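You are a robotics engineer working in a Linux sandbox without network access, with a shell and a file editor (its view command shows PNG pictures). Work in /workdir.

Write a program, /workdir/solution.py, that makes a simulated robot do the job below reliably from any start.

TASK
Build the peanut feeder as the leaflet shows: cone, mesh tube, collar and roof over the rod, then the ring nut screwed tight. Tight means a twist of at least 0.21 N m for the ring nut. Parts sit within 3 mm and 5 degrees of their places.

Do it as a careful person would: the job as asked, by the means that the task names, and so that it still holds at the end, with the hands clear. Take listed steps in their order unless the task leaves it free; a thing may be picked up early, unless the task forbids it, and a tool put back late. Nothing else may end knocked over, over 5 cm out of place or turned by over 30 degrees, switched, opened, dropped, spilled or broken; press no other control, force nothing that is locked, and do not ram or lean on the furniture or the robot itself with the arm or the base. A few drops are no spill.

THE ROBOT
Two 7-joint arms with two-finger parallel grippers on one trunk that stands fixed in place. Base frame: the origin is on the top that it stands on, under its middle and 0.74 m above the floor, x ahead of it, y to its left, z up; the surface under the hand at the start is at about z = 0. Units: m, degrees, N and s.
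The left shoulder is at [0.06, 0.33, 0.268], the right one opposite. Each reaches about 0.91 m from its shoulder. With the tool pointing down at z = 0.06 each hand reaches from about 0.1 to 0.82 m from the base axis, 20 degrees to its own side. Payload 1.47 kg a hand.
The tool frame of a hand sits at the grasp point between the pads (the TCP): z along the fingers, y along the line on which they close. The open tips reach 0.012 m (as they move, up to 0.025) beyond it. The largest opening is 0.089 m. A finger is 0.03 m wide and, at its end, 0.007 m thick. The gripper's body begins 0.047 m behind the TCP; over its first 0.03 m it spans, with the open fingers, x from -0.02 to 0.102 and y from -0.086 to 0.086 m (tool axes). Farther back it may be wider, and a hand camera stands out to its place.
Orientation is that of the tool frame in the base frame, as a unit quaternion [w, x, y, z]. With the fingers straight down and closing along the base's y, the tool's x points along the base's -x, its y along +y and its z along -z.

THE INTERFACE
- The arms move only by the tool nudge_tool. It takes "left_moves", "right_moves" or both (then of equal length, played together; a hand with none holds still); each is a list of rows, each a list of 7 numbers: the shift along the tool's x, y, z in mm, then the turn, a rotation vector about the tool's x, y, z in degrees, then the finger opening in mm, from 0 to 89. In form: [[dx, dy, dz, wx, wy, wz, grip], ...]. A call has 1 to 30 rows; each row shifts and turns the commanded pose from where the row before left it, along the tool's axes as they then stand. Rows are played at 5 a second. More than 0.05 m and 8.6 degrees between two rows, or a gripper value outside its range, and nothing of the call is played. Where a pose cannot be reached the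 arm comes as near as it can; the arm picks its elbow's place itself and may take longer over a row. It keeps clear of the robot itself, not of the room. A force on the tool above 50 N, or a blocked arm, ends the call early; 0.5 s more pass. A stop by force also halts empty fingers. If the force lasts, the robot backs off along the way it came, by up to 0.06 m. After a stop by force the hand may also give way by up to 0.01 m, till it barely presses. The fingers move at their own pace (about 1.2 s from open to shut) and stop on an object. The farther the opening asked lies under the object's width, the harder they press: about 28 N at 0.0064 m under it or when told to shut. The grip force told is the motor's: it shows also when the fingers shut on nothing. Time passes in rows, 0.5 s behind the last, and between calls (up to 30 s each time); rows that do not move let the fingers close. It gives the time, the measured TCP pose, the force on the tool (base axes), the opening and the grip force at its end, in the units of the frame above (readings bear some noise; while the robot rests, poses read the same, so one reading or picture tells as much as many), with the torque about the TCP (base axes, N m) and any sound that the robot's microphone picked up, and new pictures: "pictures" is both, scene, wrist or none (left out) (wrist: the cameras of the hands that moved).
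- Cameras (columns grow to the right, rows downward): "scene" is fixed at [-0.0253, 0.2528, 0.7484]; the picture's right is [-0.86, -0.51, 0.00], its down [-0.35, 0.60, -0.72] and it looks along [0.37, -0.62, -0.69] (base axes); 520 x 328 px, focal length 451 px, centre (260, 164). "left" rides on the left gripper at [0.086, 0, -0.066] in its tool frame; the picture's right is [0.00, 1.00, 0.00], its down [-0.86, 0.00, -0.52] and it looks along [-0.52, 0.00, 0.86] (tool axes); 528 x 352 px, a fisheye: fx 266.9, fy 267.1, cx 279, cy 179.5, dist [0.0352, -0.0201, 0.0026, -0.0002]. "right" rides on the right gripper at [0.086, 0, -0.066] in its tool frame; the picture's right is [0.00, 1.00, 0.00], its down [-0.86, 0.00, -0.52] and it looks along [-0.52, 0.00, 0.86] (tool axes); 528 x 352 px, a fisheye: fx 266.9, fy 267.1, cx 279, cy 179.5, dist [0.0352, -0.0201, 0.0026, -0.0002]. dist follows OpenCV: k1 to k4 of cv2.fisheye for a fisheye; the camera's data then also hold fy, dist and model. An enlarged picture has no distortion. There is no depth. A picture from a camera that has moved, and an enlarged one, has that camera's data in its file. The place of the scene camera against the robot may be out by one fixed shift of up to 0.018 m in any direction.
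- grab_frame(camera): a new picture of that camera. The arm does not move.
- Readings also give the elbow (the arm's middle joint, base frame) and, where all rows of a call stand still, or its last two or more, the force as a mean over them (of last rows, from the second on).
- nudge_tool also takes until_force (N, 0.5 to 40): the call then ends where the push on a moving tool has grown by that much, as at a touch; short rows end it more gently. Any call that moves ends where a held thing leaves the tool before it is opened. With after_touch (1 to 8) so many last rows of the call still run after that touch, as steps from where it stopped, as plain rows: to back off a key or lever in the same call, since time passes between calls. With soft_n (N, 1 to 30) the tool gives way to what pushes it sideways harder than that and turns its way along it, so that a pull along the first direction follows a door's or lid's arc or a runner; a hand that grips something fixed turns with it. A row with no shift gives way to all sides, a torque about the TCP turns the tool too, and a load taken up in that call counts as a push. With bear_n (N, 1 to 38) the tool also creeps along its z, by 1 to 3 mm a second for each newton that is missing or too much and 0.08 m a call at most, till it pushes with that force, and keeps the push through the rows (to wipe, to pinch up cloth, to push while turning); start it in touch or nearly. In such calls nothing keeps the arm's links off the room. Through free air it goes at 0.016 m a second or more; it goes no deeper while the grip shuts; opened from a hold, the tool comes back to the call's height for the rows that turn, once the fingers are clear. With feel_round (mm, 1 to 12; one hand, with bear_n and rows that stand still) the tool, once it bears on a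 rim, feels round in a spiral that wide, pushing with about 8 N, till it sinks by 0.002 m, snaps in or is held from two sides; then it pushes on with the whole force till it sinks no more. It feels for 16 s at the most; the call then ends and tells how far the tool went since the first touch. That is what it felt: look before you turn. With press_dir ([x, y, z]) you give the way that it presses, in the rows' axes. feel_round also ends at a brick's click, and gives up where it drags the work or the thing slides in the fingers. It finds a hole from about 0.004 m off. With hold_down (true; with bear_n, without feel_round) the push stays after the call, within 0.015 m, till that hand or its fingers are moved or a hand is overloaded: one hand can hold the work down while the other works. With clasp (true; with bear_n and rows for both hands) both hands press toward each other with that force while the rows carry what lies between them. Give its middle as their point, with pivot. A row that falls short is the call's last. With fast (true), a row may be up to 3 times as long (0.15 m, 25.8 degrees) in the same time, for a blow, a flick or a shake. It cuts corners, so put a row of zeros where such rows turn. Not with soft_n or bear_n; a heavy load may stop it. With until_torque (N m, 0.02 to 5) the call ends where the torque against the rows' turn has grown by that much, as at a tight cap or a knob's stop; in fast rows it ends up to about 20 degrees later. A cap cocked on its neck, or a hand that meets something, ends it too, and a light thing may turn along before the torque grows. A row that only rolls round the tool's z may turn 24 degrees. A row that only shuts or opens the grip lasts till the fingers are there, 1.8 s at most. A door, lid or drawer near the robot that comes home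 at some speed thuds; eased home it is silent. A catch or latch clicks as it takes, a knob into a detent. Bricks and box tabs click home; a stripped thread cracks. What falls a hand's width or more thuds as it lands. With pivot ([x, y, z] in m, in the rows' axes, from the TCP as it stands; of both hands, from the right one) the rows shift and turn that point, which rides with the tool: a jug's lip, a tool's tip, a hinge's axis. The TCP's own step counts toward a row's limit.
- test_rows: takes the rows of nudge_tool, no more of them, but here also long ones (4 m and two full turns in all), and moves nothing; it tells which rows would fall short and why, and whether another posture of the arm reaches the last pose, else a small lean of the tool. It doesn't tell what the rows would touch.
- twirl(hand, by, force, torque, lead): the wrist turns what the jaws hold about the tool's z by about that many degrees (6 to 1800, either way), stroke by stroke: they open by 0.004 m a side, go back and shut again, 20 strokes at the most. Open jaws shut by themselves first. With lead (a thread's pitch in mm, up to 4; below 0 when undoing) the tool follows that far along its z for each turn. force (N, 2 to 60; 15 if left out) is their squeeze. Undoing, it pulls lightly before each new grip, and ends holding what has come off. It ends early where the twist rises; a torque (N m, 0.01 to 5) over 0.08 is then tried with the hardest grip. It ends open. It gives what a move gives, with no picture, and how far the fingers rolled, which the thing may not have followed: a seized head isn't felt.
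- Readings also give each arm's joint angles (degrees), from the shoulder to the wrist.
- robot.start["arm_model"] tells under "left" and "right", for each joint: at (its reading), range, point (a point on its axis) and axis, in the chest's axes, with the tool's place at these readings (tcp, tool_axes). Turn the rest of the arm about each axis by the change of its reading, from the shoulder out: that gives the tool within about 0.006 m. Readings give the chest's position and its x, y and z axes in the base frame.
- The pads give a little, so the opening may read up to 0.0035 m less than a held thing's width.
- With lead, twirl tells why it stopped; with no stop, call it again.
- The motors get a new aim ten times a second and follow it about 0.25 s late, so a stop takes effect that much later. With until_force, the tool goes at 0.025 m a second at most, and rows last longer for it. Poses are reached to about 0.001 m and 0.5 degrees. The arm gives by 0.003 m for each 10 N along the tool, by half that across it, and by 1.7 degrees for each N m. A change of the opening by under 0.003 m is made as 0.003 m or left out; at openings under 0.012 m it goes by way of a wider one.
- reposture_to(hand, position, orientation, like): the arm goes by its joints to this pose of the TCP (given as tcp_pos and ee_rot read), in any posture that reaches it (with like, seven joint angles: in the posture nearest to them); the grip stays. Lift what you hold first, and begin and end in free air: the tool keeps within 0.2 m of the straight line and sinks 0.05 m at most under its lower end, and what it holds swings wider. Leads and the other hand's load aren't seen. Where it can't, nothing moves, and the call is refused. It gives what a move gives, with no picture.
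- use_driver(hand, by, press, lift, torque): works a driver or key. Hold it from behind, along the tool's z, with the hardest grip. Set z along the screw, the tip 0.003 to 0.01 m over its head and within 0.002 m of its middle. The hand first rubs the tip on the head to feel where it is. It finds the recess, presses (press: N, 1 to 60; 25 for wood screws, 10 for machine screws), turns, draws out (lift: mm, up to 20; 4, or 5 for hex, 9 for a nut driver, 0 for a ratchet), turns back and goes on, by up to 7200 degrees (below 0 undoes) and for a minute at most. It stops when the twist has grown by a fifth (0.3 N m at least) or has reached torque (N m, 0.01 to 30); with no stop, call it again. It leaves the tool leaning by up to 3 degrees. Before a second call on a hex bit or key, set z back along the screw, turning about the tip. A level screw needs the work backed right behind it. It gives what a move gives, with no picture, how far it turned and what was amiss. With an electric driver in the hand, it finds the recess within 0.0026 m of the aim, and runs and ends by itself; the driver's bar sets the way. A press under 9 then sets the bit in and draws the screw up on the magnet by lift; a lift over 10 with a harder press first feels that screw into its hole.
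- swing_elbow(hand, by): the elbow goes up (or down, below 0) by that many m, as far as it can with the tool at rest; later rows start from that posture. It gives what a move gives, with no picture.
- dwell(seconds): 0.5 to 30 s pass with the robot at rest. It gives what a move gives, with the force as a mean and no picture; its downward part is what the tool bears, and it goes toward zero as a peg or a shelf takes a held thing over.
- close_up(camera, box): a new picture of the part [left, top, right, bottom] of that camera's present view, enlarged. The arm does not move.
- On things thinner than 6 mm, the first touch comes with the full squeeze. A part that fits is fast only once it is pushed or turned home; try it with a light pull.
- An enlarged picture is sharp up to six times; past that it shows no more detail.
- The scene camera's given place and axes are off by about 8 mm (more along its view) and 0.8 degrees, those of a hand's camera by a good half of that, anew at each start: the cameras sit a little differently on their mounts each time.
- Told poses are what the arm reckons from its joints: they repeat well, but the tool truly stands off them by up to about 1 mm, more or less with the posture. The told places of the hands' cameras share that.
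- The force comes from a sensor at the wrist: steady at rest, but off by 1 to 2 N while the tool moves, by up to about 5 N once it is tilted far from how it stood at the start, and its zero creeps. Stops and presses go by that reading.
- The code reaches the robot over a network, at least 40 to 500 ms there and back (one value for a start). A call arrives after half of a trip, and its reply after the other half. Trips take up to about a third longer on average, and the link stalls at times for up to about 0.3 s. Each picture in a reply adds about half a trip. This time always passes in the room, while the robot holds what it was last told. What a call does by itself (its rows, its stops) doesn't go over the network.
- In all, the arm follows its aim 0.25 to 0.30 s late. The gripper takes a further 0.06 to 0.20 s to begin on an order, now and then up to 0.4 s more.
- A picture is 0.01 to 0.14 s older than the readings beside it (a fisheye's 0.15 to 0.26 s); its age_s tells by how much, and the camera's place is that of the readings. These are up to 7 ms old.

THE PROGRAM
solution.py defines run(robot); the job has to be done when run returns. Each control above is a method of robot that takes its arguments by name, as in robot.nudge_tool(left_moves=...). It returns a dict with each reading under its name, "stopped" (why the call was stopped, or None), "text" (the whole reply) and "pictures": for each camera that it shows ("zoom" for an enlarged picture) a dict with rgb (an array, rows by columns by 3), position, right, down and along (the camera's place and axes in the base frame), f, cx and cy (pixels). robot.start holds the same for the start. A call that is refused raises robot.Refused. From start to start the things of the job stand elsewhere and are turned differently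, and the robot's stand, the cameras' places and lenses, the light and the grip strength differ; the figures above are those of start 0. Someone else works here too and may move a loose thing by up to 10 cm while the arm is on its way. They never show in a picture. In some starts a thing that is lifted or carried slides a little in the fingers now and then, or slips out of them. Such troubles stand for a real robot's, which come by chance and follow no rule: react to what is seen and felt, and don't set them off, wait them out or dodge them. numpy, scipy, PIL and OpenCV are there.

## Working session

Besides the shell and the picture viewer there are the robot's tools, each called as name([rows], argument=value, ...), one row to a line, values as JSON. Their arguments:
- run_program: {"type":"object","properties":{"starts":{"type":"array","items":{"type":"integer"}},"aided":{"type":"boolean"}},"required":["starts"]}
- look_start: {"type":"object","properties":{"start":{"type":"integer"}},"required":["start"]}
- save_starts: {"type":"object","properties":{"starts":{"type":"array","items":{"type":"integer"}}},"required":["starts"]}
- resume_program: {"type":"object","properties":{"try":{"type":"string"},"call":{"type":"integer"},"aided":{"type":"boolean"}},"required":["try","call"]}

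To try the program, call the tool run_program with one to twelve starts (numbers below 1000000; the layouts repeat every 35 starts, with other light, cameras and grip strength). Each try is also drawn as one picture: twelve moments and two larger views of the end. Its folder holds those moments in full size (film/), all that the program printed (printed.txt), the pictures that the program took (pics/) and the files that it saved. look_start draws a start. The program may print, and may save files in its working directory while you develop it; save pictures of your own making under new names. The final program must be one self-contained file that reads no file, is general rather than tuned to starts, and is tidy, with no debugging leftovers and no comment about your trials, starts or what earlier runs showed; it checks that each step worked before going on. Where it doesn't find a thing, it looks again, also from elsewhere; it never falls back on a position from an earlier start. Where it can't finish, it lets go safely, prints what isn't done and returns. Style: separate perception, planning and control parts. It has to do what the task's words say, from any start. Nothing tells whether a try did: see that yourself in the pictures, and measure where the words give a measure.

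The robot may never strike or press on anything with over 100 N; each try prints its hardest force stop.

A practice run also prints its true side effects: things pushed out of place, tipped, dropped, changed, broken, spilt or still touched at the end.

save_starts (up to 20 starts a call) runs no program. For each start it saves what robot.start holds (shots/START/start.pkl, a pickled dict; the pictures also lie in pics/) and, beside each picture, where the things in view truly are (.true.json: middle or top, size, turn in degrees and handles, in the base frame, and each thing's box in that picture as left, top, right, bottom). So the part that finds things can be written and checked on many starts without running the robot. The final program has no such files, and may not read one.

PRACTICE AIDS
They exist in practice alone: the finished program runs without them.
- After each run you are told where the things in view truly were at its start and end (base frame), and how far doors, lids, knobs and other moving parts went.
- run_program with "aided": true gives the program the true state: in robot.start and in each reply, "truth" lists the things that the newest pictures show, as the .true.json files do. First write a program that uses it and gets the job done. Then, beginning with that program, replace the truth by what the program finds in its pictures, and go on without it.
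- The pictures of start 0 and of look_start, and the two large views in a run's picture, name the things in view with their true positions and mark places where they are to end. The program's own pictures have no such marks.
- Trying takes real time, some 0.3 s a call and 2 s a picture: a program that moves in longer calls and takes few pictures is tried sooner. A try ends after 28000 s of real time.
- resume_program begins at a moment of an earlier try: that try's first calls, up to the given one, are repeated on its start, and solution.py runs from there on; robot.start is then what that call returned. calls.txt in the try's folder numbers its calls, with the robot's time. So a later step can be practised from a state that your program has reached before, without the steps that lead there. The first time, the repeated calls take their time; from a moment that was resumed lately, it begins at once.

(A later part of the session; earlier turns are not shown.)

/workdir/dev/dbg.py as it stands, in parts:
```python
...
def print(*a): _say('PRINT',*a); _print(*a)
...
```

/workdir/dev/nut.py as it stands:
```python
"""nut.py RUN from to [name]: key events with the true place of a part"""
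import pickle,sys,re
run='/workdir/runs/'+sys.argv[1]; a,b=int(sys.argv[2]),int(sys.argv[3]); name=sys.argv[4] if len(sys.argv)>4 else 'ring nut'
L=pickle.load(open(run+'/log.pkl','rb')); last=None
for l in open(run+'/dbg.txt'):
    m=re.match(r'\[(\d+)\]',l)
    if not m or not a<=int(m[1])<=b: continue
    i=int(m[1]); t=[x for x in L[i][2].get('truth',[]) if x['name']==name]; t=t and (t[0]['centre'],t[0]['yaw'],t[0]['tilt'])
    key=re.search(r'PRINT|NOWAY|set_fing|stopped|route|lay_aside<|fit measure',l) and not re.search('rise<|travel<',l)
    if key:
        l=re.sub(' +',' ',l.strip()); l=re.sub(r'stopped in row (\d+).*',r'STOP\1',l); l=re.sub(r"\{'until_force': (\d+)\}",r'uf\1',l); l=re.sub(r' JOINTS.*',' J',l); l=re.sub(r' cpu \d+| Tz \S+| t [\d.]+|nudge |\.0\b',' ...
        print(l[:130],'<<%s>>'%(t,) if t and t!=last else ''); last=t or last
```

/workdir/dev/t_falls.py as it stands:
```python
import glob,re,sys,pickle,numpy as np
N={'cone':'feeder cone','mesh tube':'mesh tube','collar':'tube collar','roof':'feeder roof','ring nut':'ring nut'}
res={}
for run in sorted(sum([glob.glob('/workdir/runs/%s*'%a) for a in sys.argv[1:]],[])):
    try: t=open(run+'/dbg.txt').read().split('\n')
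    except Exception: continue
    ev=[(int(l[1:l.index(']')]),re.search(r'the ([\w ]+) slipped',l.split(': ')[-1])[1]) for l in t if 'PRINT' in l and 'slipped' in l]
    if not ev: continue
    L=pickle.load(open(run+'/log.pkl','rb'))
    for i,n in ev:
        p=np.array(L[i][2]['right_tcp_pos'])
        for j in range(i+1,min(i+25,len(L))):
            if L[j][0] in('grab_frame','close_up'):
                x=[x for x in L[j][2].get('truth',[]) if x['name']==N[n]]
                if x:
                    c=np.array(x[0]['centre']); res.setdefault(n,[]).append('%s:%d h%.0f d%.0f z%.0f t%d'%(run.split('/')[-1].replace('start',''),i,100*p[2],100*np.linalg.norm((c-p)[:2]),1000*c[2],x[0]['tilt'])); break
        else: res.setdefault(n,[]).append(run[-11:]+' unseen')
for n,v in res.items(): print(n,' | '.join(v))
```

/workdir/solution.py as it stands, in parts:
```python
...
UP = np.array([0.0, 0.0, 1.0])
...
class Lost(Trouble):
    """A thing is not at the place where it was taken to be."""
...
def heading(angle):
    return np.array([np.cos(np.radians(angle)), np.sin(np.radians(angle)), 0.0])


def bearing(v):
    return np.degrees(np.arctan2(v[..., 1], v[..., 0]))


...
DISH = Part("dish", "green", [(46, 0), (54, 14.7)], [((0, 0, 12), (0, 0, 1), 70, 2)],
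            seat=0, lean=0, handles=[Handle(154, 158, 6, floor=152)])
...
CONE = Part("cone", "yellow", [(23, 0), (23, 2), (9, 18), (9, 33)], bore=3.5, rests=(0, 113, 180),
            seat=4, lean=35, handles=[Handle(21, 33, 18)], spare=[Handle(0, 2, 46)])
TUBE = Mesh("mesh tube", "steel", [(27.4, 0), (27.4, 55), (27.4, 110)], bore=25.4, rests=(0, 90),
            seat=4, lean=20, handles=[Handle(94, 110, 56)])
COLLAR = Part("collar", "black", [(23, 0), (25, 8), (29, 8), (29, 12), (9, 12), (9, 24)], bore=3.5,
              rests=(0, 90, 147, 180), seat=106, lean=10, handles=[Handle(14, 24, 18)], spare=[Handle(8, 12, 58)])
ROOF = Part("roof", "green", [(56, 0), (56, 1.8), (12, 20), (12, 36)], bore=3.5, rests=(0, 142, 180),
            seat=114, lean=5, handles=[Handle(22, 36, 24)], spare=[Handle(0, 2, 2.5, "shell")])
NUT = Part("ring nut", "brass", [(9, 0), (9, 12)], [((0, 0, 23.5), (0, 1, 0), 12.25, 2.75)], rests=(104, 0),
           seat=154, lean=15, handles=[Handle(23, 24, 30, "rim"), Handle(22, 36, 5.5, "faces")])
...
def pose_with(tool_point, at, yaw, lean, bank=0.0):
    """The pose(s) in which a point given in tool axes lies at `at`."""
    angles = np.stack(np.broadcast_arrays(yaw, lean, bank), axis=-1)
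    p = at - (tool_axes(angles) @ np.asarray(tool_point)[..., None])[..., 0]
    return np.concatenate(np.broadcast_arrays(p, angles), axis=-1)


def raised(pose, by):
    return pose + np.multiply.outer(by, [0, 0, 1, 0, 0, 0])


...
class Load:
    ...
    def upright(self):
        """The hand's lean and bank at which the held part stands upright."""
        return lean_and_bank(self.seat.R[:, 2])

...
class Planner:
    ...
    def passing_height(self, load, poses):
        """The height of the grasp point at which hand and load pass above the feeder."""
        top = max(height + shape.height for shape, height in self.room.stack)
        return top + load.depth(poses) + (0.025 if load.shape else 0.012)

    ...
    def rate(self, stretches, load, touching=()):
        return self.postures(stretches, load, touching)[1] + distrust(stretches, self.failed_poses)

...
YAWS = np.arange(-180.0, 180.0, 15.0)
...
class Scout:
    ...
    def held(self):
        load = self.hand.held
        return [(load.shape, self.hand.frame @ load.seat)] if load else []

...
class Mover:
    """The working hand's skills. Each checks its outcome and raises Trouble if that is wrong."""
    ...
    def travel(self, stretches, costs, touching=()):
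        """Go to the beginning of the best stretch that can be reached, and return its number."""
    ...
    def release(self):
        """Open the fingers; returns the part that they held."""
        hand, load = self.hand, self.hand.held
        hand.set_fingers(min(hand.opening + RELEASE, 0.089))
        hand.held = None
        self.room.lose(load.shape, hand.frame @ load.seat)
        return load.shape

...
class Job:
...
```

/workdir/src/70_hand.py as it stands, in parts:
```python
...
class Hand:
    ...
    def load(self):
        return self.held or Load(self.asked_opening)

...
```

View /workdir/runs/042_start4/film.png

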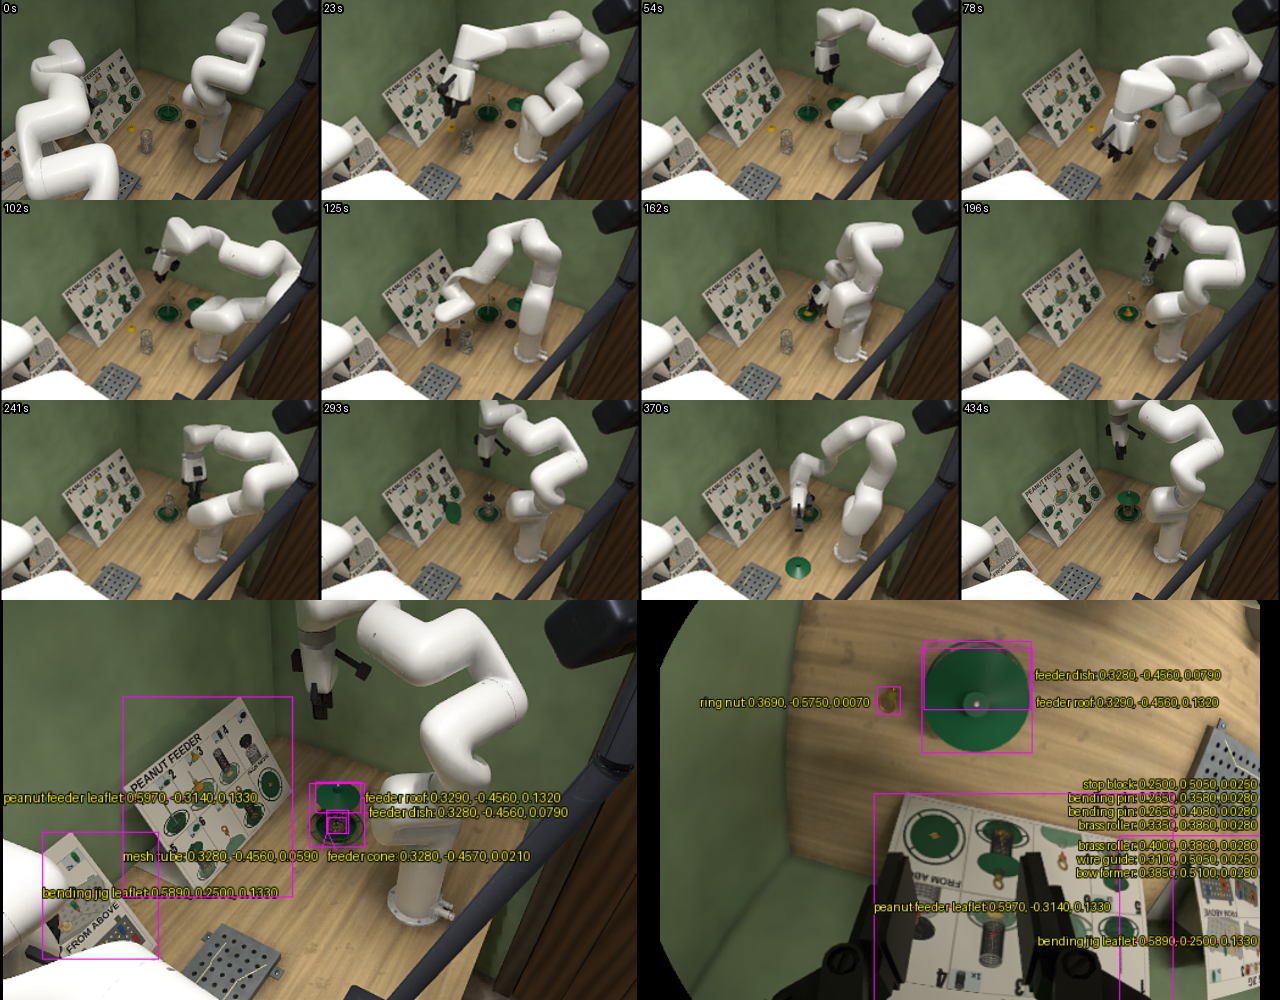

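```bash
cd /workdir && cat dev/build.sh && cat > dev/tort.py <<'EOF'

# practice only: drop each part a few times at random before it is threaded
_DROPS={CONE:3,TUBE:2,COLLAR:6,ROOF:4,NUT:4}; _rng=None; _thread=Mover.thread; Job.ATTEMPTS=30
def _drop(s):
    global _rng
    h=s.hand; part=h.held.shape; _rng=_rng or np.random.default_rng(int(1e4*abs(s.room.places[DISH].p[1])))
    if _DROPS[part]<=0: return _thread(s)
    _DROPS[part]-=1; d=s.room.places[DISH].p
    at=d+_rng.uniform(.05,.16)*heading(bearing(s.hand.arm.foot-d)+_rng.uniform(-130,130))
    lean=h.held.upright[0]+_rng.choice([0,_rng.uniform(-60,90),_rng.uniform(40,90)]); lean=np.clip(lean,-60,100)
    poses=pose_with(h.held.seat.p,at+_rng.uniform(.2,.3)*UP,YAWS,lean,0.); poses=raised(poses,np.maximum(s.planner.passing_height(h.held,poses)-poses[:,2],0))[:,None]
    s.travel(poses,s.planner.rate(poses,h.held)+_rng.random(len(poses)))
    s.release(); raise Lost(f"DROP the {part.name} slipped")
Mover.thread=_drop
EOF
bash dev/build.sh dev/tort.py && tail -3 solution.py
```

```text
#!/bin/bash
# build.sh [final|extra.py]
cd /workdir
if [ "$1" = final ]; then cat src/*.py > solution.py; else cat src/*.py dev/dbg.py $1 > solution.py; fi
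python3 -c "import solution"; python3 -m pyflakes solution.py 2>/dev/null | head
    s.travel(poses,s.planner.rate(poses,h.held)+_rng.random(len(poses)))
    s.release(); raise Lost(f"DROP the {part.name} slipped")
Mover.thread=_drop
```

run_program(starts=[71,75,86,82], aided=true)

```text
start 71: the program ran to its end; ended at 2752 s after 1161 calls; force stops 0; side effects: none; picture: runs/043_start71/film.png
truly, at the start (base frame, m): feeder dish middle [0.298, -0.292, 0.079], turned -55.0 degrees; feeder cone middle [0.292, -0.075, 0.017], turned 49.0 degrees; mesh tube middle [0.142, -0.151, 0.055], turned 20.0 degrees; tube collar middle [0.073, -0.434, 0.012], turned -168.0 degrees; feeder roof middle [0.469, -0.511, 0.018], turned 169.0 degrees; ring nut middle [0.443, -0.356, 0.007], turned -176.0 degrees; peanut feeder leaflet middle [0.629, -0.206, 0.133], turned -94.0 degrees; bending jig leaflet middle [0.639, 0.35, 0.133], turned -90.0 degrees
truly, at the end (base frame, m): feeder dish middle [0.27, -0.438, 0.079], turned -30.0 degrees; feeder cone middle [0.27, -0.437, 0.021], turned 31.0 degrees; mesh tube middle [0.271, -0.437, 0.059], turned -177.0 degrees; tube collar middle [0.056, -0.428, 0.012], turned 174.0 degrees; feeder roof middle [0.469, -0.511, 0.018], turned 169.0 degrees; ring nut middle [0.443, -0.356, 0.007], turned -176.0 degrees; bending pin middle [0.315, 0.458, 0.028], turned -90.0 degrees; brass roller middle [0.385, 0.486, 0.028], turned -90.0 degrees; bending pin middle [0.315, 0.508, 0.028], turned -90.0 degrees; brass roller middle [0.45, 0.486, 0.028], turned -90.0 degrees; bending jig leaflet middle [0.639, 0.35, 0.133], turned -90.0 degrees; wire guide middle [0.36, 0.605, 0.025], turned -90.0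 degrees; stop block middle [0.3, 0.605, 0.025], turned -90.0 degrees; bow former middle [0.435, 0.61, 0.028], turned -90.0 degrees
 it should.
Trying again to put on the cone: the arm does not get where it should.
Trying again to put on the cone: the arm does not get where it should.
Trying again to put on the cone: no safe way for the arm.
Trying again to put on the cone: no safe way for the arm.
Trying again to put on the cone: the dish is not where it was.
Trying again to put on the cone: no room for the arm.
Trying again to put on the mesh tube: DROP the mesh tube slipped.
Trying again to put on the mesh tube: the mesh tube slipped out of the fingers.
Trying again to put on the mesh tube: the rod does not show where it should.
Trying again to put on the mesh tube: the rod does not show where it should.
Trying again to put on the collar: the collar is not where it was.
Trying again to put on the collar: no room for the arm.
Trying again to put on the collar: no room for the arm.
Trying again to put on the collar: no room for the arm.
Trying again to put on the collar: no room for the arm.
Trying again to put on the collar: no room for the arm.
Trying again to put on the collar: no room for the arm.
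Trying again to put on the collar: no room for the arm.
Trying again to put on the collar: no room for the arm.
Trying again to put on the collar: no room for the arm.
Trying again to put on the collar: no room for the arm.
Trying again to put on the collar: no room for the arm.
Trying again to put on the collar: no room for the arm.
Trying again to put on the collar: no room for the arm.
Trying again to put on the collar: no room for the arm.
Trying again to put on the collar: no room for the arm.
Trying again to put on the collar: no room for the arm.
Trying again to put on the collar: no room for the arm.
Trying again to put on the collar: no room for the arm.
Trying again to put on the collar: no room for the arm.
Trying again to put on the collar: no room for the arm.
Trying again to put on the collar: no room for the arm.
Trying again to put on the collar: no room for the arm.
Trying again to put on the collar: no room for the arm.
Trying again to put on the collar: no room for the arm.
Trying again to put on the collar: no room for the arm.
Trying again to put on the collar: no room for the arm.
Trying again to put on the collar: no room for the arm.
Trying again to put on the collar: no room for the arm.
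Trying again to put on the collar: no room for the arm.
Stopped: could not put on the collar. Not done: put on the collar, put on the roof, put on the ring nut, tighten the nut.

start 75: the program ran to its end; ended at 1441 s after 515 calls; force stops 0; side effects: none; picture: runs/043_start75/film.png
truly, at the start (base frame, m): feeder dish middle [0.4, -0.401, 0.079], turned 31.0 degrees; feeder cone middle [0.25, -0.169, 0.017], turned 20.0 degrees; mesh tube middle [0.417, -0.234, 0.055], turned -126.0 degrees; tube collar middle [0.423, -0.606, 0.012], turned -113.0 degrees; feeder roof middle [0.196, -0.392, 0.018], turned 31.0 degrees; ring nut middle [0.286, -0.668, 0.007], turned -117.0 degrees; peanut feeder leaflet middle [0.64, -0.291, 0.133], turned -89.0 degrees; bending jig leaflet middle [0.639, 0.25, 0.133], turned -90.0 degrees
truly, at the end (base frame, m): feeder dish middle [0.35, -0.452, 0.079], turned 31.0 degrees; feeder cone middle [0.349, -0.452, 0.021], turned -177.0 degrees; mesh tube middle [0.513, -0.429, 0.027], turned 176.0 degrees; tube collar middle [0.423, -0.606, 0.012], turned -113.0 degrees; feeder roof middle [0.196, -0.392, 0.018], turned 31.0 degrees; ring nut middle [0.286, -0.668, 0.007], turned -117.0 degrees; bending pin middle [0.315, 0.358, 0.028], turned -90.0 degrees; peanut feeder leaflet middle [0.64, -0.291, 0.133], turned -89.0 degrees; brass roller middle [0.385, 0.386, 0.028], turned -90.0 degrees; bending pin middle [0.315, 0.408, 0.028], turned -90.0 degrees; brass roller middle [0.45, 0.386, 0.028], turned -90.0 degrees; wire guide middle [0.36, 0.505, 0.025], turned -90.0 degrees; stop block middle [0.3, 0.505, 0.025], turned -90.0 degrees; bow former middle [0.435, 0.51, 0.028], turned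 -90.0 degrees; bending jig leaflet middle [0.639, 0.25, 0.133], turned -90.0 degrees
Trying again to put on the cone: DROP the cone slipped.
Trying again to put on the cone: DROP the cone slipped.
Trying again to put on the cone: the fingers missed the cone.
Trying again to put on the cone: DROP the cone slipped.
Trying again to put on the mesh tube: DROP the mesh tube slipped.
Trying again to put on the mesh tube: DROP the mesh tube slipped.
Trying again to put on the mesh tube: no room for the arm.
Trying again to put on the mesh tube: no room for the arm.
Trying again to put on the mesh tube: no room for the arm.
Trying again to put on the mesh tube: no room for the arm.
Trying again to put on the mesh tube: no room for the arm.
Trying again to put on the mesh tube: no room for the arm.
Trying again to put on the mesh tube: no room for the arm.
Trying again to put on the mesh tube: no room for the arm.
Trying again to put on the mesh tube: no room for the arm.
Trying again to put on the mesh tube: no room for the arm.
Trying again to put on the mesh tube: no room for the arm.
Trying again to put on the mesh tube: no room for the arm.
Trying again to put on the mesh tube: no room for the arm.
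Trying again to put on the mesh tube: no room for the arm.
Trying again to put on the mesh tube: no room for the arm.
Trying again to put on the mesh tube: no room for the arm.
Trying again to put on the mesh tube: the mesh tube is not where it was.
Trying again to put on the mesh tube: no room for the arm.
Trying again to put on the mesh tube: no room for the arm.
Trying again to put on the mesh tube: no room for the arm.
Trying again to put on the mesh tube: no room for the arm.
Trying again to put on the mesh tube: no room for the arm.
Trying again to put on the mesh tube: no room for the arm.
Trying again to put on the mesh tube: no room for the arm.
Trying again to put on the mesh tube: no room for the arm.
Trying again to put on the mesh tube: no room for the arm.
Trying again to put on the mesh tube: no room for the arm.
Trying again to put on the mesh tube: no room for the arm.
Stopped: could not put on the mesh tube. Not done: put on the mesh tube, put on the collar, put on the roof, put on the ring nut, tighten the nut.

start 86: the program ran to its end; ended at 2589 s after 994 calls; force stops 0; side effects: pf roof was dropped, not set down; picture: runs/043_start86/film.png
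truly, at the start (base frame, m): feeder dish middle [0.361, -0.35, 0.079], turned -177.0 degrees; feeder cone middle [0.208, -0.279, 0.017], turned 64.0 degrees; mesh tube middle [0.427, -0.115, 0.055], turned 1.0 degrees; tube collar middle [0.183, -0.39, 0.012], turned -168.0 degrees; feeder roof middle [0.508, -0.508, 0.018], turned -176.0 degrees; ring nut middle [0.282, -0.537, 0.007], turned 116.0 degrees; peanut feeder leaflet middle [0.606, -0.193, 0.133], turned -94.0 degrees
truly, at the end (base frame, m): feeder dish middle [0.362, -0.352, 0.079], turned 27.0 degrees; feeder cone middle [0.362, -0.352, 0.021], turned 17.0 degrees; mesh tube middle [0.362, -0.352, 0.059], turned 1.0 degrees; tube collar middle [0.362, -0.352, 0.118], turned 10.0 degrees; feeder roof middle [0.362, -0.352, 0.132], turned 84.0 degrees; ring nut middle [0.362, -0.352, 0.17], turned -41.0 degrees; bending pin middle [0.315, 0.458, 0.028], turned -90.0 degrees; brass roller middle [0.385, 0.486, 0.028], turned -90.0 degrees; bending pin middle [0.315, 0.508, 0.028], turned -90.0 degrees; brass roller middle [0.45, 0.486, 0.028], turned -90.0 degrees; bending jig leaflet middle [0.639, 0.35, 0.133], turned -90.0 degrees; peanut feeder leaflet middle [0.609, -0.194, 0.133], turned -93.0 degrees; wire guide middle [0.36, 0.605, 0.025], turned -90.0 degrees; stop block middle [0.3, 0.605, 0.025], turned -90.0 degrees; bow former middle [0.435, 0.61, 0.028], turned -90.0 degrees
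Trying again to put on the cone: DROP the cone slipped.
Trying again to put on the cone: DROP the cone slipped.
Trying again to put on the cone: DROP the cone slipped.
Trying again to put on the cone: no grip on the cone reaches the rod.
Trying again to put on the mesh tube: DROP the mesh tube slipped.
Trying again to put on the mesh tube: DROP the mesh tube slipped.
Trying again to put on the collar: DROP the collar slipped.
Trying again to put on the collar: DROP the collar slipped.
Trying again to put on the collar: DROP the collar slipped.
Trying again to put on the collar: DROP the collar slipped.
Trying again to put on the collar: DROP the collar slipped.
Trying again to put on the collar: DROP the collar slipped.
Trying again to put on the roof: DROP the roof slipped.
Trying again to put on the roof: DROP the roof slipped.
Trying again to put on the roof: DROP the roof slipped.
Trying again to put on the roof: DROP the roof slipped.
Trying again to put on the ring nut: DROP the ring nut slipped.
Trying again to put on the ring nut: no grip on the ring nut reaches the rod.
Trying again to put on the ring nut: the fingers missed the ring nut.
Trying again to put on the ring nut: DROP the ring nut slipped.
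Trying again to put on the ring nut: DROP the ring nut slipped.
Trying again to put on the ring nut: DROP the ring nut slipped.
Trying again to put on the ring nut: the fingers missed the ring nut.
Trying again to put on the ring nut: the ring nut does not show in the hand as it should.
The feeder is built; the nut was tightened with 0.43 N m.

start 82: the program ran to its end; ended at 2674 s after 1134 calls; force stops 0; side effects: pf roof was dropped, not set down; picture: runs/043_start82/film.png
truly, at the start (base frame, m): feeder dish middle [0.295, -0.16, 0.079], turned -155.0 degrees; feeder cone middle [0.534, 0.125, 0.017], turned 123.0 degrees; mesh tube middle [0.222, -0.002, 0.055], turned -141.0 degrees; tube collar middle [0.241, -0.404, 0.012], turned -36.0 degrees; feeder roof middle [0.373, -0.375, 0.018], turned 85.0 degrees; ring nut middle [0.223, -0.316, 0.007], turned -114.0 degrees; peanut feeder leaflet middle [0.564, -0.159, 0.133], turned -87.0 degrees
truly, at the end (base frame, m): 
lipped.
Trying again to put on the collar: the collar slipped out of the fingers.
Trying again to put on the collar: DROP the collar slipped.
Trying again to put on the collar: DROP the collar slipped.
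Trying again to put on the collar: DROP the collar slipped.
Trying again to put on the collar: DROP the collar slipped.
Trying again to put on the collar: the hand did not get through (stopped in row 7 (right hand): the force on the tool changed by as much as was asked; the commanded pose now lies on the row's line, as far along as the tool got).
Trying again to put on the roof: DROP the roof slipped.
Trying again to put on the roof: DROP the roof slipped.
Trying again to put on the roof: the fingers missed the roof.
Trying again to put on the roof: the fingers missed the roof.
Trying again to put on the roof: the fingers missed the roof.
Trying again to put on the roof: the fingers missed the roof.
Trying again to put on the roof: the fingers missed the roof.
Trying again to put on the roof: the fingers missed the roof.
Trying again to put on the roof: the fingers missed the roof.
Trying again to put on the roof: the fingers missed the roof.
Trying again to put on the roof: the fingers missed the roof.
Trying again to put on the roof: the fingers missed the roof.
Trying again to put on the roof: the fingers missed the roof.
Trying again to put on the roof: the fingers missed the roof.
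Trying again to put on the roof: the fingers missed the roof.
Trying again to put on the roof: the fingers missed the roof.
Trying again to put on the roof: the fingers missed the roof.
Trying again to put on the roof: the fingers missed the roof.
Trying again to put on the roof: the fingers missed the roof.
Trying again to put on the roof: the fingers missed the roof.
Trying again to put on the roof: the fingers missed the roof.
Trying again to put on the roof: the fingers missed the roof.
Trying again to put on the roof: the fingers missed the roof.
Trying again to put on the roof: the fingers missed the roof.
Trying again to put on the roof: the fingers missed the roof.
Trying again to put on the roof: the fingers missed the roof.
Trying again to put on the roof: the fingers missed the roof.
Trying again to put on the roof: the fingers missed the roof.
Trying again to put on the roof: the fingers missed the roof.
Trying again to put on the roof: the fingers missed the roof.
Stopped: could not put on the roof. Not done: put on the roof, put on the ring nut, tighten the nut.
```

```bash
cd /workdir && head -30 runs/043_start71/printed.txt | cut -c14-150 && python3 dev/t_falls.py 043 && python3 dev/nut.py 043_start71 60 330 "feeder cone" | grep -v "^.....\? route" | cut -c1-170
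```

```text
to put on the cone: DROP the cone slipped.
to put on the cone: DROP the cone slipped.
to put on the cone: the cone slipped out of the fingers.
to put on the cone: DROP the cone slipped.
to put on the cone: the arm does not get where it should.
to put on the cone: the arm does not get where it should.
to put on the cone: the arm does not get where it should.
to put on the cone: the arm does not get where it should.
to put on the cone: the arm does not get where it should.
to put on the cone: the arm does not get where it should.
to put on the cone: the arm does not get where it should.
to put on the cone: the arm does not get where it should.
to put on the cone: the arm does not get where it should.
to put on the cone: the arm does not get where it should.
to put on the cone: the arm does not get where it should.
to put on the cone: the arm does not get where it should.
to put on the cone: no safe way for the arm.
to put on the cone: no safe way for the arm.
to put on the cone: the dish is not where it was.
to put on the cone: no room for the arm.
to put on the mesh tube: DROP the mesh tube slipped.
to put on the mesh tube: the mesh tube slipped out of the fingers.
to put on the mesh tube: the rod does not show where it should.
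to put on the mesh tube: the rod does not show where it should.
to put on the collar: the collar is not where it was.
to put on the collar: no room for the arm.
to put on the collar: no room for the arm.
to put on the collar: no room for the arm.
to put on the collar: no room for the arm.
to put on the collar: no room for the arm.
cone 043_71:42 h29 d1 z31 t4 | 043_71:85 h27 d13 z14 t113 | 043_71:101 h31 d4 z14 t113 | 043_71:163 h31 d4 z31 t4 | 043_75:34 h29 d8 z17 t0 | 043_75:49 h31 d5 z26 t121 | 043_75:119 h26 d0 z17 t0 | 043_82:44 h31 d26 z24 t23 | 043_82:81 h31 d13 z14 t113 | 043_82:96 h21 d17 z14 t113 | 043_82:183 h15 d5 z14 t113 | 043_82:201 h19 d41 z21 t14 | 043_82:220 h7 d3 z21 t14 | 043_86:34 h31 d30 z14 t113 | 043_86:89 h29 d4 z14 t113 | 043_86:142 h31 d16 z14 t113
mesh tube 043_71:403 h35 d19 z28 t90 | 043_71:431 h27 d15 z28 t90 | 043_75:161 h31 d16 z28 t90 | 043_75:176 h29 d14 z28 t90 | 043_82:296 h40 d27 z27 t90 | 043_82:328 h29 d11 z28 t90 | 043_86:279 h29 d15 z28 t90 | 043_86:294 h37 d22 z28 t90
collar 043_82:473 h27 d2 z13 t175 | 043_82:531 h23 d1 z12 t0 | 043_82:546 h30 d10 z12 t180 | 043_82:582 h33 d3 z12 t0 | 043_82:598 h27 d6 z12 t0 | 043_82:614 h28 d5 z13 t171 | 043_86:343 h34 d3 z12 t0 | 043_86:358 h23 d2 z12 t0 | 043_86:373 h32 d1 z12 t0 | 043_86:388 h32 d7 z12 t180 | 043_86:426 h25 d10 z12 t0 | 043_86:445 h24 d4 z12 t0
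roof 043_82:713 h28 d1 z26 t8 | 043_82:728 h31 d20 z18 t180 | 043_86:487 h31 d1 z27 t9 | 043_86:502 h31 d1 z25 t7 | 043_86:517 h30 d13 z22 t142 | 043_86:552 h32 d28 z18 t0
ring nut 043_86:597 h26 d6 z13 t76 | 043_86:696 h30 d9 z7 t104 | 043_86:712 h30 d18 z7 t104 | 043_86:755 h24 d9 z8 t96
[67] set_fingers<pick<fetch 1 p [225.3,-446.2,30.8] F [-2,2,13.4] w 37.2 <<([0.226, -0.447, 0.017], 91.0, 0)>>
[68] lay_aside<fetch<put_on 10 uf10 p [224.8,-451.1,36.2] F [-3.2,-0.8,11.4] w 28 STOP2 <<([0.226, -0.449, 0.017], 86.0, 0)>>
[69] set_fingers<release<lay_aside 1 p [224.5,-451.3,36.4] F [-0.2,0.9,0] w 44 <<([0.227, -0.448, 0.017], 87.0, 0)>>
[82] set_fingers<pick<fetch 1 p [232.6,-447.5,47.8] F [-0.1,0.9,0.2] w 18 <<([0.227, -0.447, 0.017], 86.0, 0)>>
[85] set_fingers<release<_drop 1 p [240.8,-423.4,269.2] F [-0.5,0.2,-0.1] w 34 ['heard: thud'] <<([0.179, -0.542, 0.015], 159.0, 114)>>
[85] PRINT Trying again to put on the cone: DROP the cone slipped. 
[97] set_fingers<pick<fetch 1 p [188,-553.1,33.4] F [-0.7,0.6,-0.1] w 42.4 <<([0.184, -0.54, 0.015], 153.0, 113)>>
[101] set_fingers<release<check_hold 1 p [215.4,-554.7,309.3] F [-1.2,0.6,-0.1] w 28 <<([0.223, -0.596, 0.014], 58.0, 113)>>
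[101] PRINT Trying again to put on the cone: the cone slipped out of the fingers. 
[113] set_fingers<pick<fetch 1 p [228.2,-594.7,28.4] F [-1.2,0.7,3.5] w 44 <<([0.224, -0.597, 0.014], 59.0, 113)>>
[114] lay_aside<fetch<put_on 10 uf10 p [265.4,-529.6,28.4] F [-1.3,-0.3,0.2] w 44 <<([0.261, -0.531, 0.014], 59.0, 113)>>
[115] set_fingers<release<lay_aside 1 p [265.4,-529.5,28.4] F [-1,-0.1,-0.1] w 59.6 
[128] set_fingers<pick<fetch 1 p [270.4,-539.2,32.3] F [-1,0.3,-0.1] w 42.4 
[144] lower<lay_aside<fetch 30 uf3 p [326,-494,60.9] F [-0.4,0.1,-0.1] w 42.4 <<([0.321, -0.514, 0.065], 151.0, 52)>>
[145] lower<lay_aside<fetch 5 uf3 p [325.2,-494.5,35.1] F [-0.7,0.2,-0.1] w 42.4 <<([0.32, -0.515, 0.04], 151.0, 52)>>
[146] lower<lay_aside<fetch 30 uf3 p [325,-494.4,25] F [-0.4,0,0.9] w 42.4 STOP20 <<([0.32, -0.515, 0.03], 151.0, 52)>>
[147] set_fingers<release<lay_aside 1 p [325,-494.4,25] F [-0.5,0.1,0.4] w 58.4 <<([0.323, -0.507, 0.017], 144.0, 0)>>
[160] set_fingers<pick<fetch 1 p [325.7,-502.8,47.9] F [-0.2,0.5,0.2] w 17.6 <<([0.322, -0.507, 0.017], 145.0, 0)>>
[163] set_fingers<release<_drop 1 p [191.9,-354.9,311] F [-0.5,0.1,-0.1] w 33.6 ['heard: thud'] <<([0.162, -0.334, 0.031], 89.0, 4)>>
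[163] PRINT Trying again to put on the cone: DROP the cone slipped. 
[174] PRINT Trying again to put on the cone: the arm does not get where it should. 
[184] PRINT Trying again to put on the cone: the arm does not get where it should. 
[187] NOWAY from [ 0.225 -0.338 0.301 -3.443 12.056 -0.133] [ 6. -53. -5. 144. -3. 101. 6.] min cost 343 [ 0.244 -0.281 0.197 30.  
[197] PRINT Trying again to put on the cone: the arm does not get where it should. 
[209] PRINT Trying again to put on the cone: the arm does not get where it should. 
[223] PRINT Trying again to put on the cone: the arm does not get where it should. 
[226] NOWAY from [ 0.264 -0.338 0.395 -3.079 11.823 -0.319] [ 50. -49. -27. 121. -14. 114. 32.] min cost 343.2 [ 0.182 -0.438 0.19 
[243] PRINT Trying again to put on the cone: the arm does not get where it should. 
[243] NOWAY from [ 0.238 -0.266 0.196 44.737 39.918 0.118] [ 46. -20. -14. 143. -11. 96. -7.] min cost 344.7 [ 0.196 -0.412 0.197  
[253] PRINT Trying again to put on the cone: the arm does not get where it should. 
[253] NOWAY from [ 0.228 -0.265 0.197 -134.95 -40.006 -0.006] [-16. -30. 44. 145. 3. 94. 152.] min cost 346.9 [ -0.043 -0.326 0.19 
[263] PRINT Trying again to put on the cone: the arm does not get where it should. 
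[263] NOWAY from [ 0.236 -0.276 0.196 -135.169 -39.662 -0.171] [-18. -30. 44. 145. 2. 93. 150.] min cost 346.9 [ -0.043 -0.326 0.1 
[273] PRINT Trying again to put on the cone: the arm does not get where it should. 
[273] NOWAY from [ 0.236 -0.277 0.197 44.812 40.097 0.35 ] [ 24. -21. 5. 145. -8. 95. -14.] min cost 345.8 [ -0.043 -0.325 0.191 - 
[284] PRINT Trying again to put on the cone: the arm does not get where it should. 
[284] NOWAY from [ 0.228 -0.267 0.197 -135.2 -40.095 -0.074] [-35. -45. 60. 144. 13. 97. 136.] min cost 346.8 [ -0.043 -0.327 0.19 
[294] PRINT Trying again to put on the cone: the arm does not get where it should. 
[294] NOWAY from [ 0.225 -0.257 0.196 -134.814 -40.362 -0.196] [-35. -45. 61. 144. 14. 98. 137.] min cost 345.8 [ -0.043 -0.324 0. 
[304] PRINT Trying again to put on the cone: the arm does not get where it should. 
[304] NOWAY from [ 0.237 -0.277 0.197 -134.689 -40.153 -0.036] [-36. -43. 60. 144. 11. 95. 136.] min cost 345.8 [ -0.043 -0.324 0. 
[307] NOWAY from [ 0.227 -0.335 0.347 -2.758 11.591 -0.05 ] [ 9. -51. -6. 135. -3. 107. 8.] min cost 87.7 [ 0.226 -0.258 0.197 -13 
[307] PRINT Trying again to put on the cone: no safe way for the arm. 
[307] NOWAY from [ 0.227 -0.335 0.347 -2.758 11.591 -0.05 ] [ 9. -51. -6. 135. -3. 107. 8.] min cost 346.9 [ -0.043 -0.327 0.191 - 
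[310] NOWAY from [ 0.228 -0.335 0.348 -2.303 12.402 -0.02 ] [ 9. -50. -6. 134. -3. 107. 7.] min cost 87.5 [ 0.226 -0.258 0.197 -13 
[310] PRINT Trying again to put on the cone: no safe way for the arm. 
[315] PRINT Trying again to put on the cone: the dish is not where it was. 
[318] NOWAY from [ 0.225 -0.357 0.306 -9.984 0.03 0.343] [ 7. -66. -9. 148. -7. 97. 13.] min cost 346.9 [ 0.003 -0.328 0.196 -182. 
[321] NOWAY from [ 0.228 -0.335 0.347 -2.382 12.052 -0.367] [ 12. -50. -7. 135. -4. 107. 10.] min cost 332.1 [ 0.188 -0.352 0.194  
[321] PRINT Trying again to put on the cone: no room for the arm. 
```

```bash
cd /workdir && cat > dev/trk.py <<'EOF'
"""trk.py RUN name [from to]: changes of a thing's true place"""
import pickle,sys,numpy as np
L=pickle.load(open('/workdir/runs/%s/log.pkl'%sys.argv[1],'rb')); a,b=(int(x) for x in (sys.argv[3:5] or (0,99999)))
for name in sys.argv[2].split(','):
    last=None; o=[]
    for i,l in enumerate(L):
        for t in l[2].get('truth') or []:
            if name in t['name'] and 'jig' not in t['name'] and a<=i<=b and (last is None or np.linalg.norm(np.array(t['centre'])-last)>(.002 if 'leaf' in name else .006)):
                last=np.array(t['centre']); o.append('%d:%s/%d'%(i,','.join('%d'%round(1000*v) for v in last),t['tilt']))
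    print(name,' '.join(o))
EOF
python3 dev/trk.py 043_start71 collar,dish; python3 dev/trk.py 043_start71 cone 30 400; grep -n "PRINT" runs/043_start71/dbg.txt | sed -n 17,28p | cut -c1-120
```

```text
collar 0:73,-434,12/0 403:56,-428,12/0
dish 0:298,-292,79/0 31:235,-361,79/0 67:222,-349,79/0 332:295,-369,79/0 524:274,-440,79/0 565:221,-493,79/0 630:274,-440,81/0 702:220,-493,79/0 770:274,-440,80/0 799:219,-494,79/0 829:273,-441,79/0 858:219,-494,80/0 879:227,-487,84/7 880:219,-493,79/0 908:271,-440,79/0 948:217,-492,80/0 977:270,-439,80/0 1048:233,-503,80/0 1077:270,-437,80/0
cone 30:292,-75,17/0 40:292,-74,201/0 41:233,-418,256/1 42:232,-419,31/4 54:224,-451,24/21 67:226,-447,17/0 83:227,-447,203/0 84:235,-422,238/0 85:179,-542,15/114 98:184,-540,208/113 99:198,-550,248/130 100:221,-599,23/90 101:223,-596,14/113 114:261,-531,14/113 129:261,-530,209/113 130:277,-491,236/111 131:296,-445,256/106 132:317,-394,269/101 133:338,-339,274/96 134:355,-281,271/96 135:367,-222,261/100 136:372,-159,245/110 137:364,-237,202/116 138:349,-312,180/112 139:334,-381,175/99 140:324,-438,185/82 141:319,-483,198/65 142:320,-516,210/52 144:321,-514,65/52 145:320,-515,40/52 146:320,-515,30/52 147:323,-507,17/0 161:323,-506,202/0 162:164,-363,299/58 163:162,-334,31/4 332:234,-353,31/4 347:215,-344,25/29 360:200,-334,17/0 374:201,-334,202/0 375:378,-415,211/25 378:295,-368,201/0 383:294,-368,179/0 385:295,-368,162/0 386:294,-370,27/1 387:295,-369,21/0
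640:[307] PRINT Trying again to put on the cone: no safe way for the arm.
658:[310] PRINT Trying again to put on the cone: no safe way for the arm.
664:[315] PRINT Trying again to put on the cone: the dish is not where it was.
686:[321] PRINT Trying again to put on the cone: no room for the arm.
840:[403] PRINT Trying again to put on the mesh tube: DROP the mesh tube slipped.
908:[431] PRINT Trying again to put on the mesh tube: the mesh tube slipped out of the fingers.
947:[454] PRINT Trying again to put on the mesh tube: the rod does not show where it should.
958:[461] PRINT Trying again to put on the mesh tube: the rod does not show where it should.
1034:[507] PRINT Trying again to put on the collar: the collar is not where it was.
1046:[514] PRINT Trying again to put on the collar: no room for the arm.
1094:[552] PRINT Trying again to put on the collar: no room for the arm.
1101:[555] PRINT Trying again to put on the collar: no room for the arm.
```

```bash
cd /workdir && python3 dev/trk.py 043_start82 roof 720 1200; awk -F'[][]' '$2>=728 && $2<=770' runs/043_start82/dbg.txt | grep -v "arrived\|repos" | grep -v "match 0.[0-5]" | cut -c1-190 | head -50
```

```text
roof 720:287,-89,26/8 726:288,-92,209/9 727:334,-248,303/74 728:275,-414,18/179 880:277,-408,19/176 1020:276,-402,19/177 1034:348,-402,18/180
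[728]    nudge set_fingers<release<_drop 1  t 1814.3 p [347.3, -226.1, 309.4] F [1.3, -2.4, 0.1] Tz -0.31 w 39.9  ['heard: thud']
[728] PRINT Trying again to put on the roof: DROP the roof slipped.
[728] route to [374.0, -240.0, 301.0, 16.0, 12.0, 0.0] cost 0.8 min 0.8 total 0.9  cpu 442
[729]    nudge travel<view<find 15  t 1818.2 p [373.4, -240.6, 301.2] F [1.1, -0.1, 0.3] Tz 0.01 w 39.9  
[731] fit <lambda> roof [274.2, -413.5, 35.8] match 0.97 err [-0.9, 0.5, -0.2] tilt 179.8/180
[731] route to [274.0, -200.0, 200.0, -0.0, 0.0, -45.0] cost 21.0 min 21.0 total 21.5  cpu 444
[732]    nudge travel<hover_over<pick 15  t 1825.0 p [274.0, -199.9, 199.0] F [1.7, -1.1, 0.2] Tz -0.17 w 21.9  
[735]    nudge go<pick<fetch 6 {'until_force': 10} t 1832.7 p [275.1, -316.5, 77.2] F [1.9, -1.1, 0.3] Tz -0.18 w 21.9  
[736] fit <lambda> roof [274.6, -413.8, 35.6] match 0.96 err [-0.4, 0.2, -0.4] tilt 179.9/180
[737]    nudge go<pick<fetch 1  t 1833.7 p [274.4, -330.7, 61.6] F [1.8, -1.5, 0.2] Tz -0.18 w 21.9  
[738]    nudge go<reach_in<pick 6 {'until_force': 8} t 1836.2 p [274.6, -351.3, 40.5] F [1.8, -1.0, 0.3] Tz -0.17 w 21.9  
[739]    nudge reach_in<pick<fetch 1  t 1837.0 p [275.4, -351.8, 40.6] F [1.8, -1.0, 0.1] Tz -0.17 w 21.9  
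[740]    nudge set_fingers<pick<fetch 1  t 1838.5 p [275.3, -352.7, 43.1] F [1.7, -3.5, 7.2] Tz -0.21 w 9.5  
[741]    nudge set_fingers<pick<fetch 1  t 1839.9 p [274.8, -352.6, 43.3] F [1.8, -1.2, 0.1] Tz -0.18 w 22.4  
[741] PRINT Trying again to put on the roof: the fingers missed the roof.
[742]    nudge rise<travel<view 9  t 1842.5 p [275.1, -333.3, 197.4] F [1.6, -1.5, -0.1] Tz -0.15 w 22.4  
[742] route to [258.0, -405.0, 304.0, -21.0, 0.0, 0.0] cost 0.0 min 0.0 total 0.2  cpu 445
[743]    nudge travel<view<find 16  t 1846.5 p [259.0, -404.4, 304.0] F [1.1, -0.5, 0.4] Tz 0.01 w 22.4  
[745] fit <lambda> roof [278.0, -413.1, 36.2] match 0.68 err [-5.7, 2.3, 2.6] tilt 149.6/180
[745] fit <lambda> roof [274.6, -411.9, 35.9] match 0.97 err [-0.4, 1.1, -0.1] tilt 179.8/180
[745] fit <lambda> roof [276.3, -413.6, 28.5] match 0.70 err [7.6, -3.8, 27.1] tilt 22.9/180
[745] fit <lambda> roof [275.2, -412.9, 27.6] match 0.67 err [4.6, -5.0, 26.3] tilt 22.2/180
[745] route to [426.0, -261.0, 200.0, -45.0, 0.0, -45.0] cost 21.5 min 21.5 total 22.3  cpu 448
[746]    nudge travel<hover_over<pick 22  t 1855.2 p [424.8, -261.0, 198.6] F [1.0, -1.5, -0.1] Tz -0.16 w 22.4  
[749]    nudge go<pick<fetch 6 {'until_force': 10} t 1862.8 p [343.2, -342.1, 77.1] F [1.4, -1.2, 0.3] Tz -0.16 w 22.4  
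[750] fit <lambda> roof [274.7, -412.9, 36.2] match 0.93 err [-0.3, 0.1, 0.2] tilt 179.9/180
[751]    nudge go<pick<fetch 1  t 1863.8 p [333.2, -354.3, 62.1] F [1.0, -1.3, 0.2] Tz -0.14 w 22.4  
[752]    nudge go<reach_in<pick 6 {'until_force': 8} t 1865.6 p [319.0, -368.7, 41.7] F [0.9, -1.4, 0.3] Tz -0.15 w 22.4  
[753]    nudge reach_in<pick<fetch 1  t 1866.4 p [318.6, -369.5, 40.7] F [1.1, -1.2, -0.1] Tz -0.14 w 22.4  
[754]    nudge set_fingers<pick<fetch 1  t 1867.8 p [317.8, -370.2, 43.3] F [-0.6, -3.4, 7.7] Tz -0.15 w 10.9  
[755]    nudge set_fingers<pick<fetch 1  t 1869.8 p [317.4, -370.8, 45.3] F [1.3, -1.4, 0.1] Tz -0.17 w 21.9  
[755] PRINT Trying again to put on the roof: the fingers missed the roof.
[756]    nudge rise<travel<view 9  t 1872.3 p [329.9, -357.4, 195.7] F [0.9, -1.4, -0.1] Tz -0.14 w 21.9  
[756] route to [258.0, -404.0, 304.0, -21.0, 0.0, 0.0] cost 0.0 min 0.0 total 0.3  cpu 449
[757]    nudge travel<view<find 14  t 1875.8 p [258.6, -404.6, 303.5] F [1.0, -0.1, 0.0] Tz 0.01 w 21.9  
[759] fit <lambda> roof [275.0, -411.4, 35.8] match 0.96 err [-1.0, 1.5, -0.2] tilt 179.8/180
[759] fit <lambda> roof [275.9, -412.2, 28.3] match 0.72 err [7.4, -1.0, 26.6] tilt 25.5/180
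[759] fit <lambda> roof [275.6, -412.5, 27.6] match 0.65 err [4.1, -4.6, 26.2] tilt 22.4/180
[759] route to [382.0, -226.0, 200.0, -30.0, 0.0, -45.0] cost 26.7 min 26.7 total 27.6  cpu 451
[760]    nudge travel<hover_over<pick 13  t 1881.7 p [382.1, -225.8, 200.3] F [1.6, -1.5, -0.1] Tz -0.19 w 21.9  
[763]    nudge go<pick<fetch 6 {'until_force': 10} t 1889.4 p [323.4, -326.7, 76.0] F [1.4, -1.3, -0.1] Tz -0.17 w 21.9  
[764] fit <lambda> roof [275.0, -412.4, 35.9] match 0.91 err [-1.1, 0.6, -0.1] tilt 179.9/180
[765]    nudge go<pick<fetch 1  t 1890.5 p [317.0, -340.0, 61.8] F [1.4, -1.4, 0.0] Tz -0.17 w 21.9  
[766]    nudge go<reach_in<pick 7 {'until_force': 8} t 1892.5 p [305.6, -359.2, 41.5] F [1.5, -1.3, 0.2] Tz -0.18 w 21.9  
[767]    nudge reach_in<pick<fetch 1  t 1893.3 p [306.2, -358.3, 40.6] F [1.1, -1.4, 0.2] Tz -0.15 w 21.9  
[768]    nudge set_fingers<pick<fetch 1  t 1894.7 p [305.6, -359.5, 43.0] F [0.3, -3.1, 7.4] Tz -0.16 w 9.5  
[769]    nudge set_fingers<pick<fetch 1  t 1896.4 p [305.3, -359.9, 43.1] F [1.5, -1.5, 0.0] Tz -0.2 w 22.4  
[769] PRINT Trying again to put on the roof: the fingers missed the roof.
[770]    nudge rise<travel<view 9  t 1898.9 p [315.5, -342.4, 197.2] F [1.7, -1.5, -0.1] Tz -0.2 w 22.4  
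[770] route to [258.0, -404.0, 304.0, -21.0, 0.0, 0.0] cost 0.0 min 0.0 total 0.2  cpu 452
```

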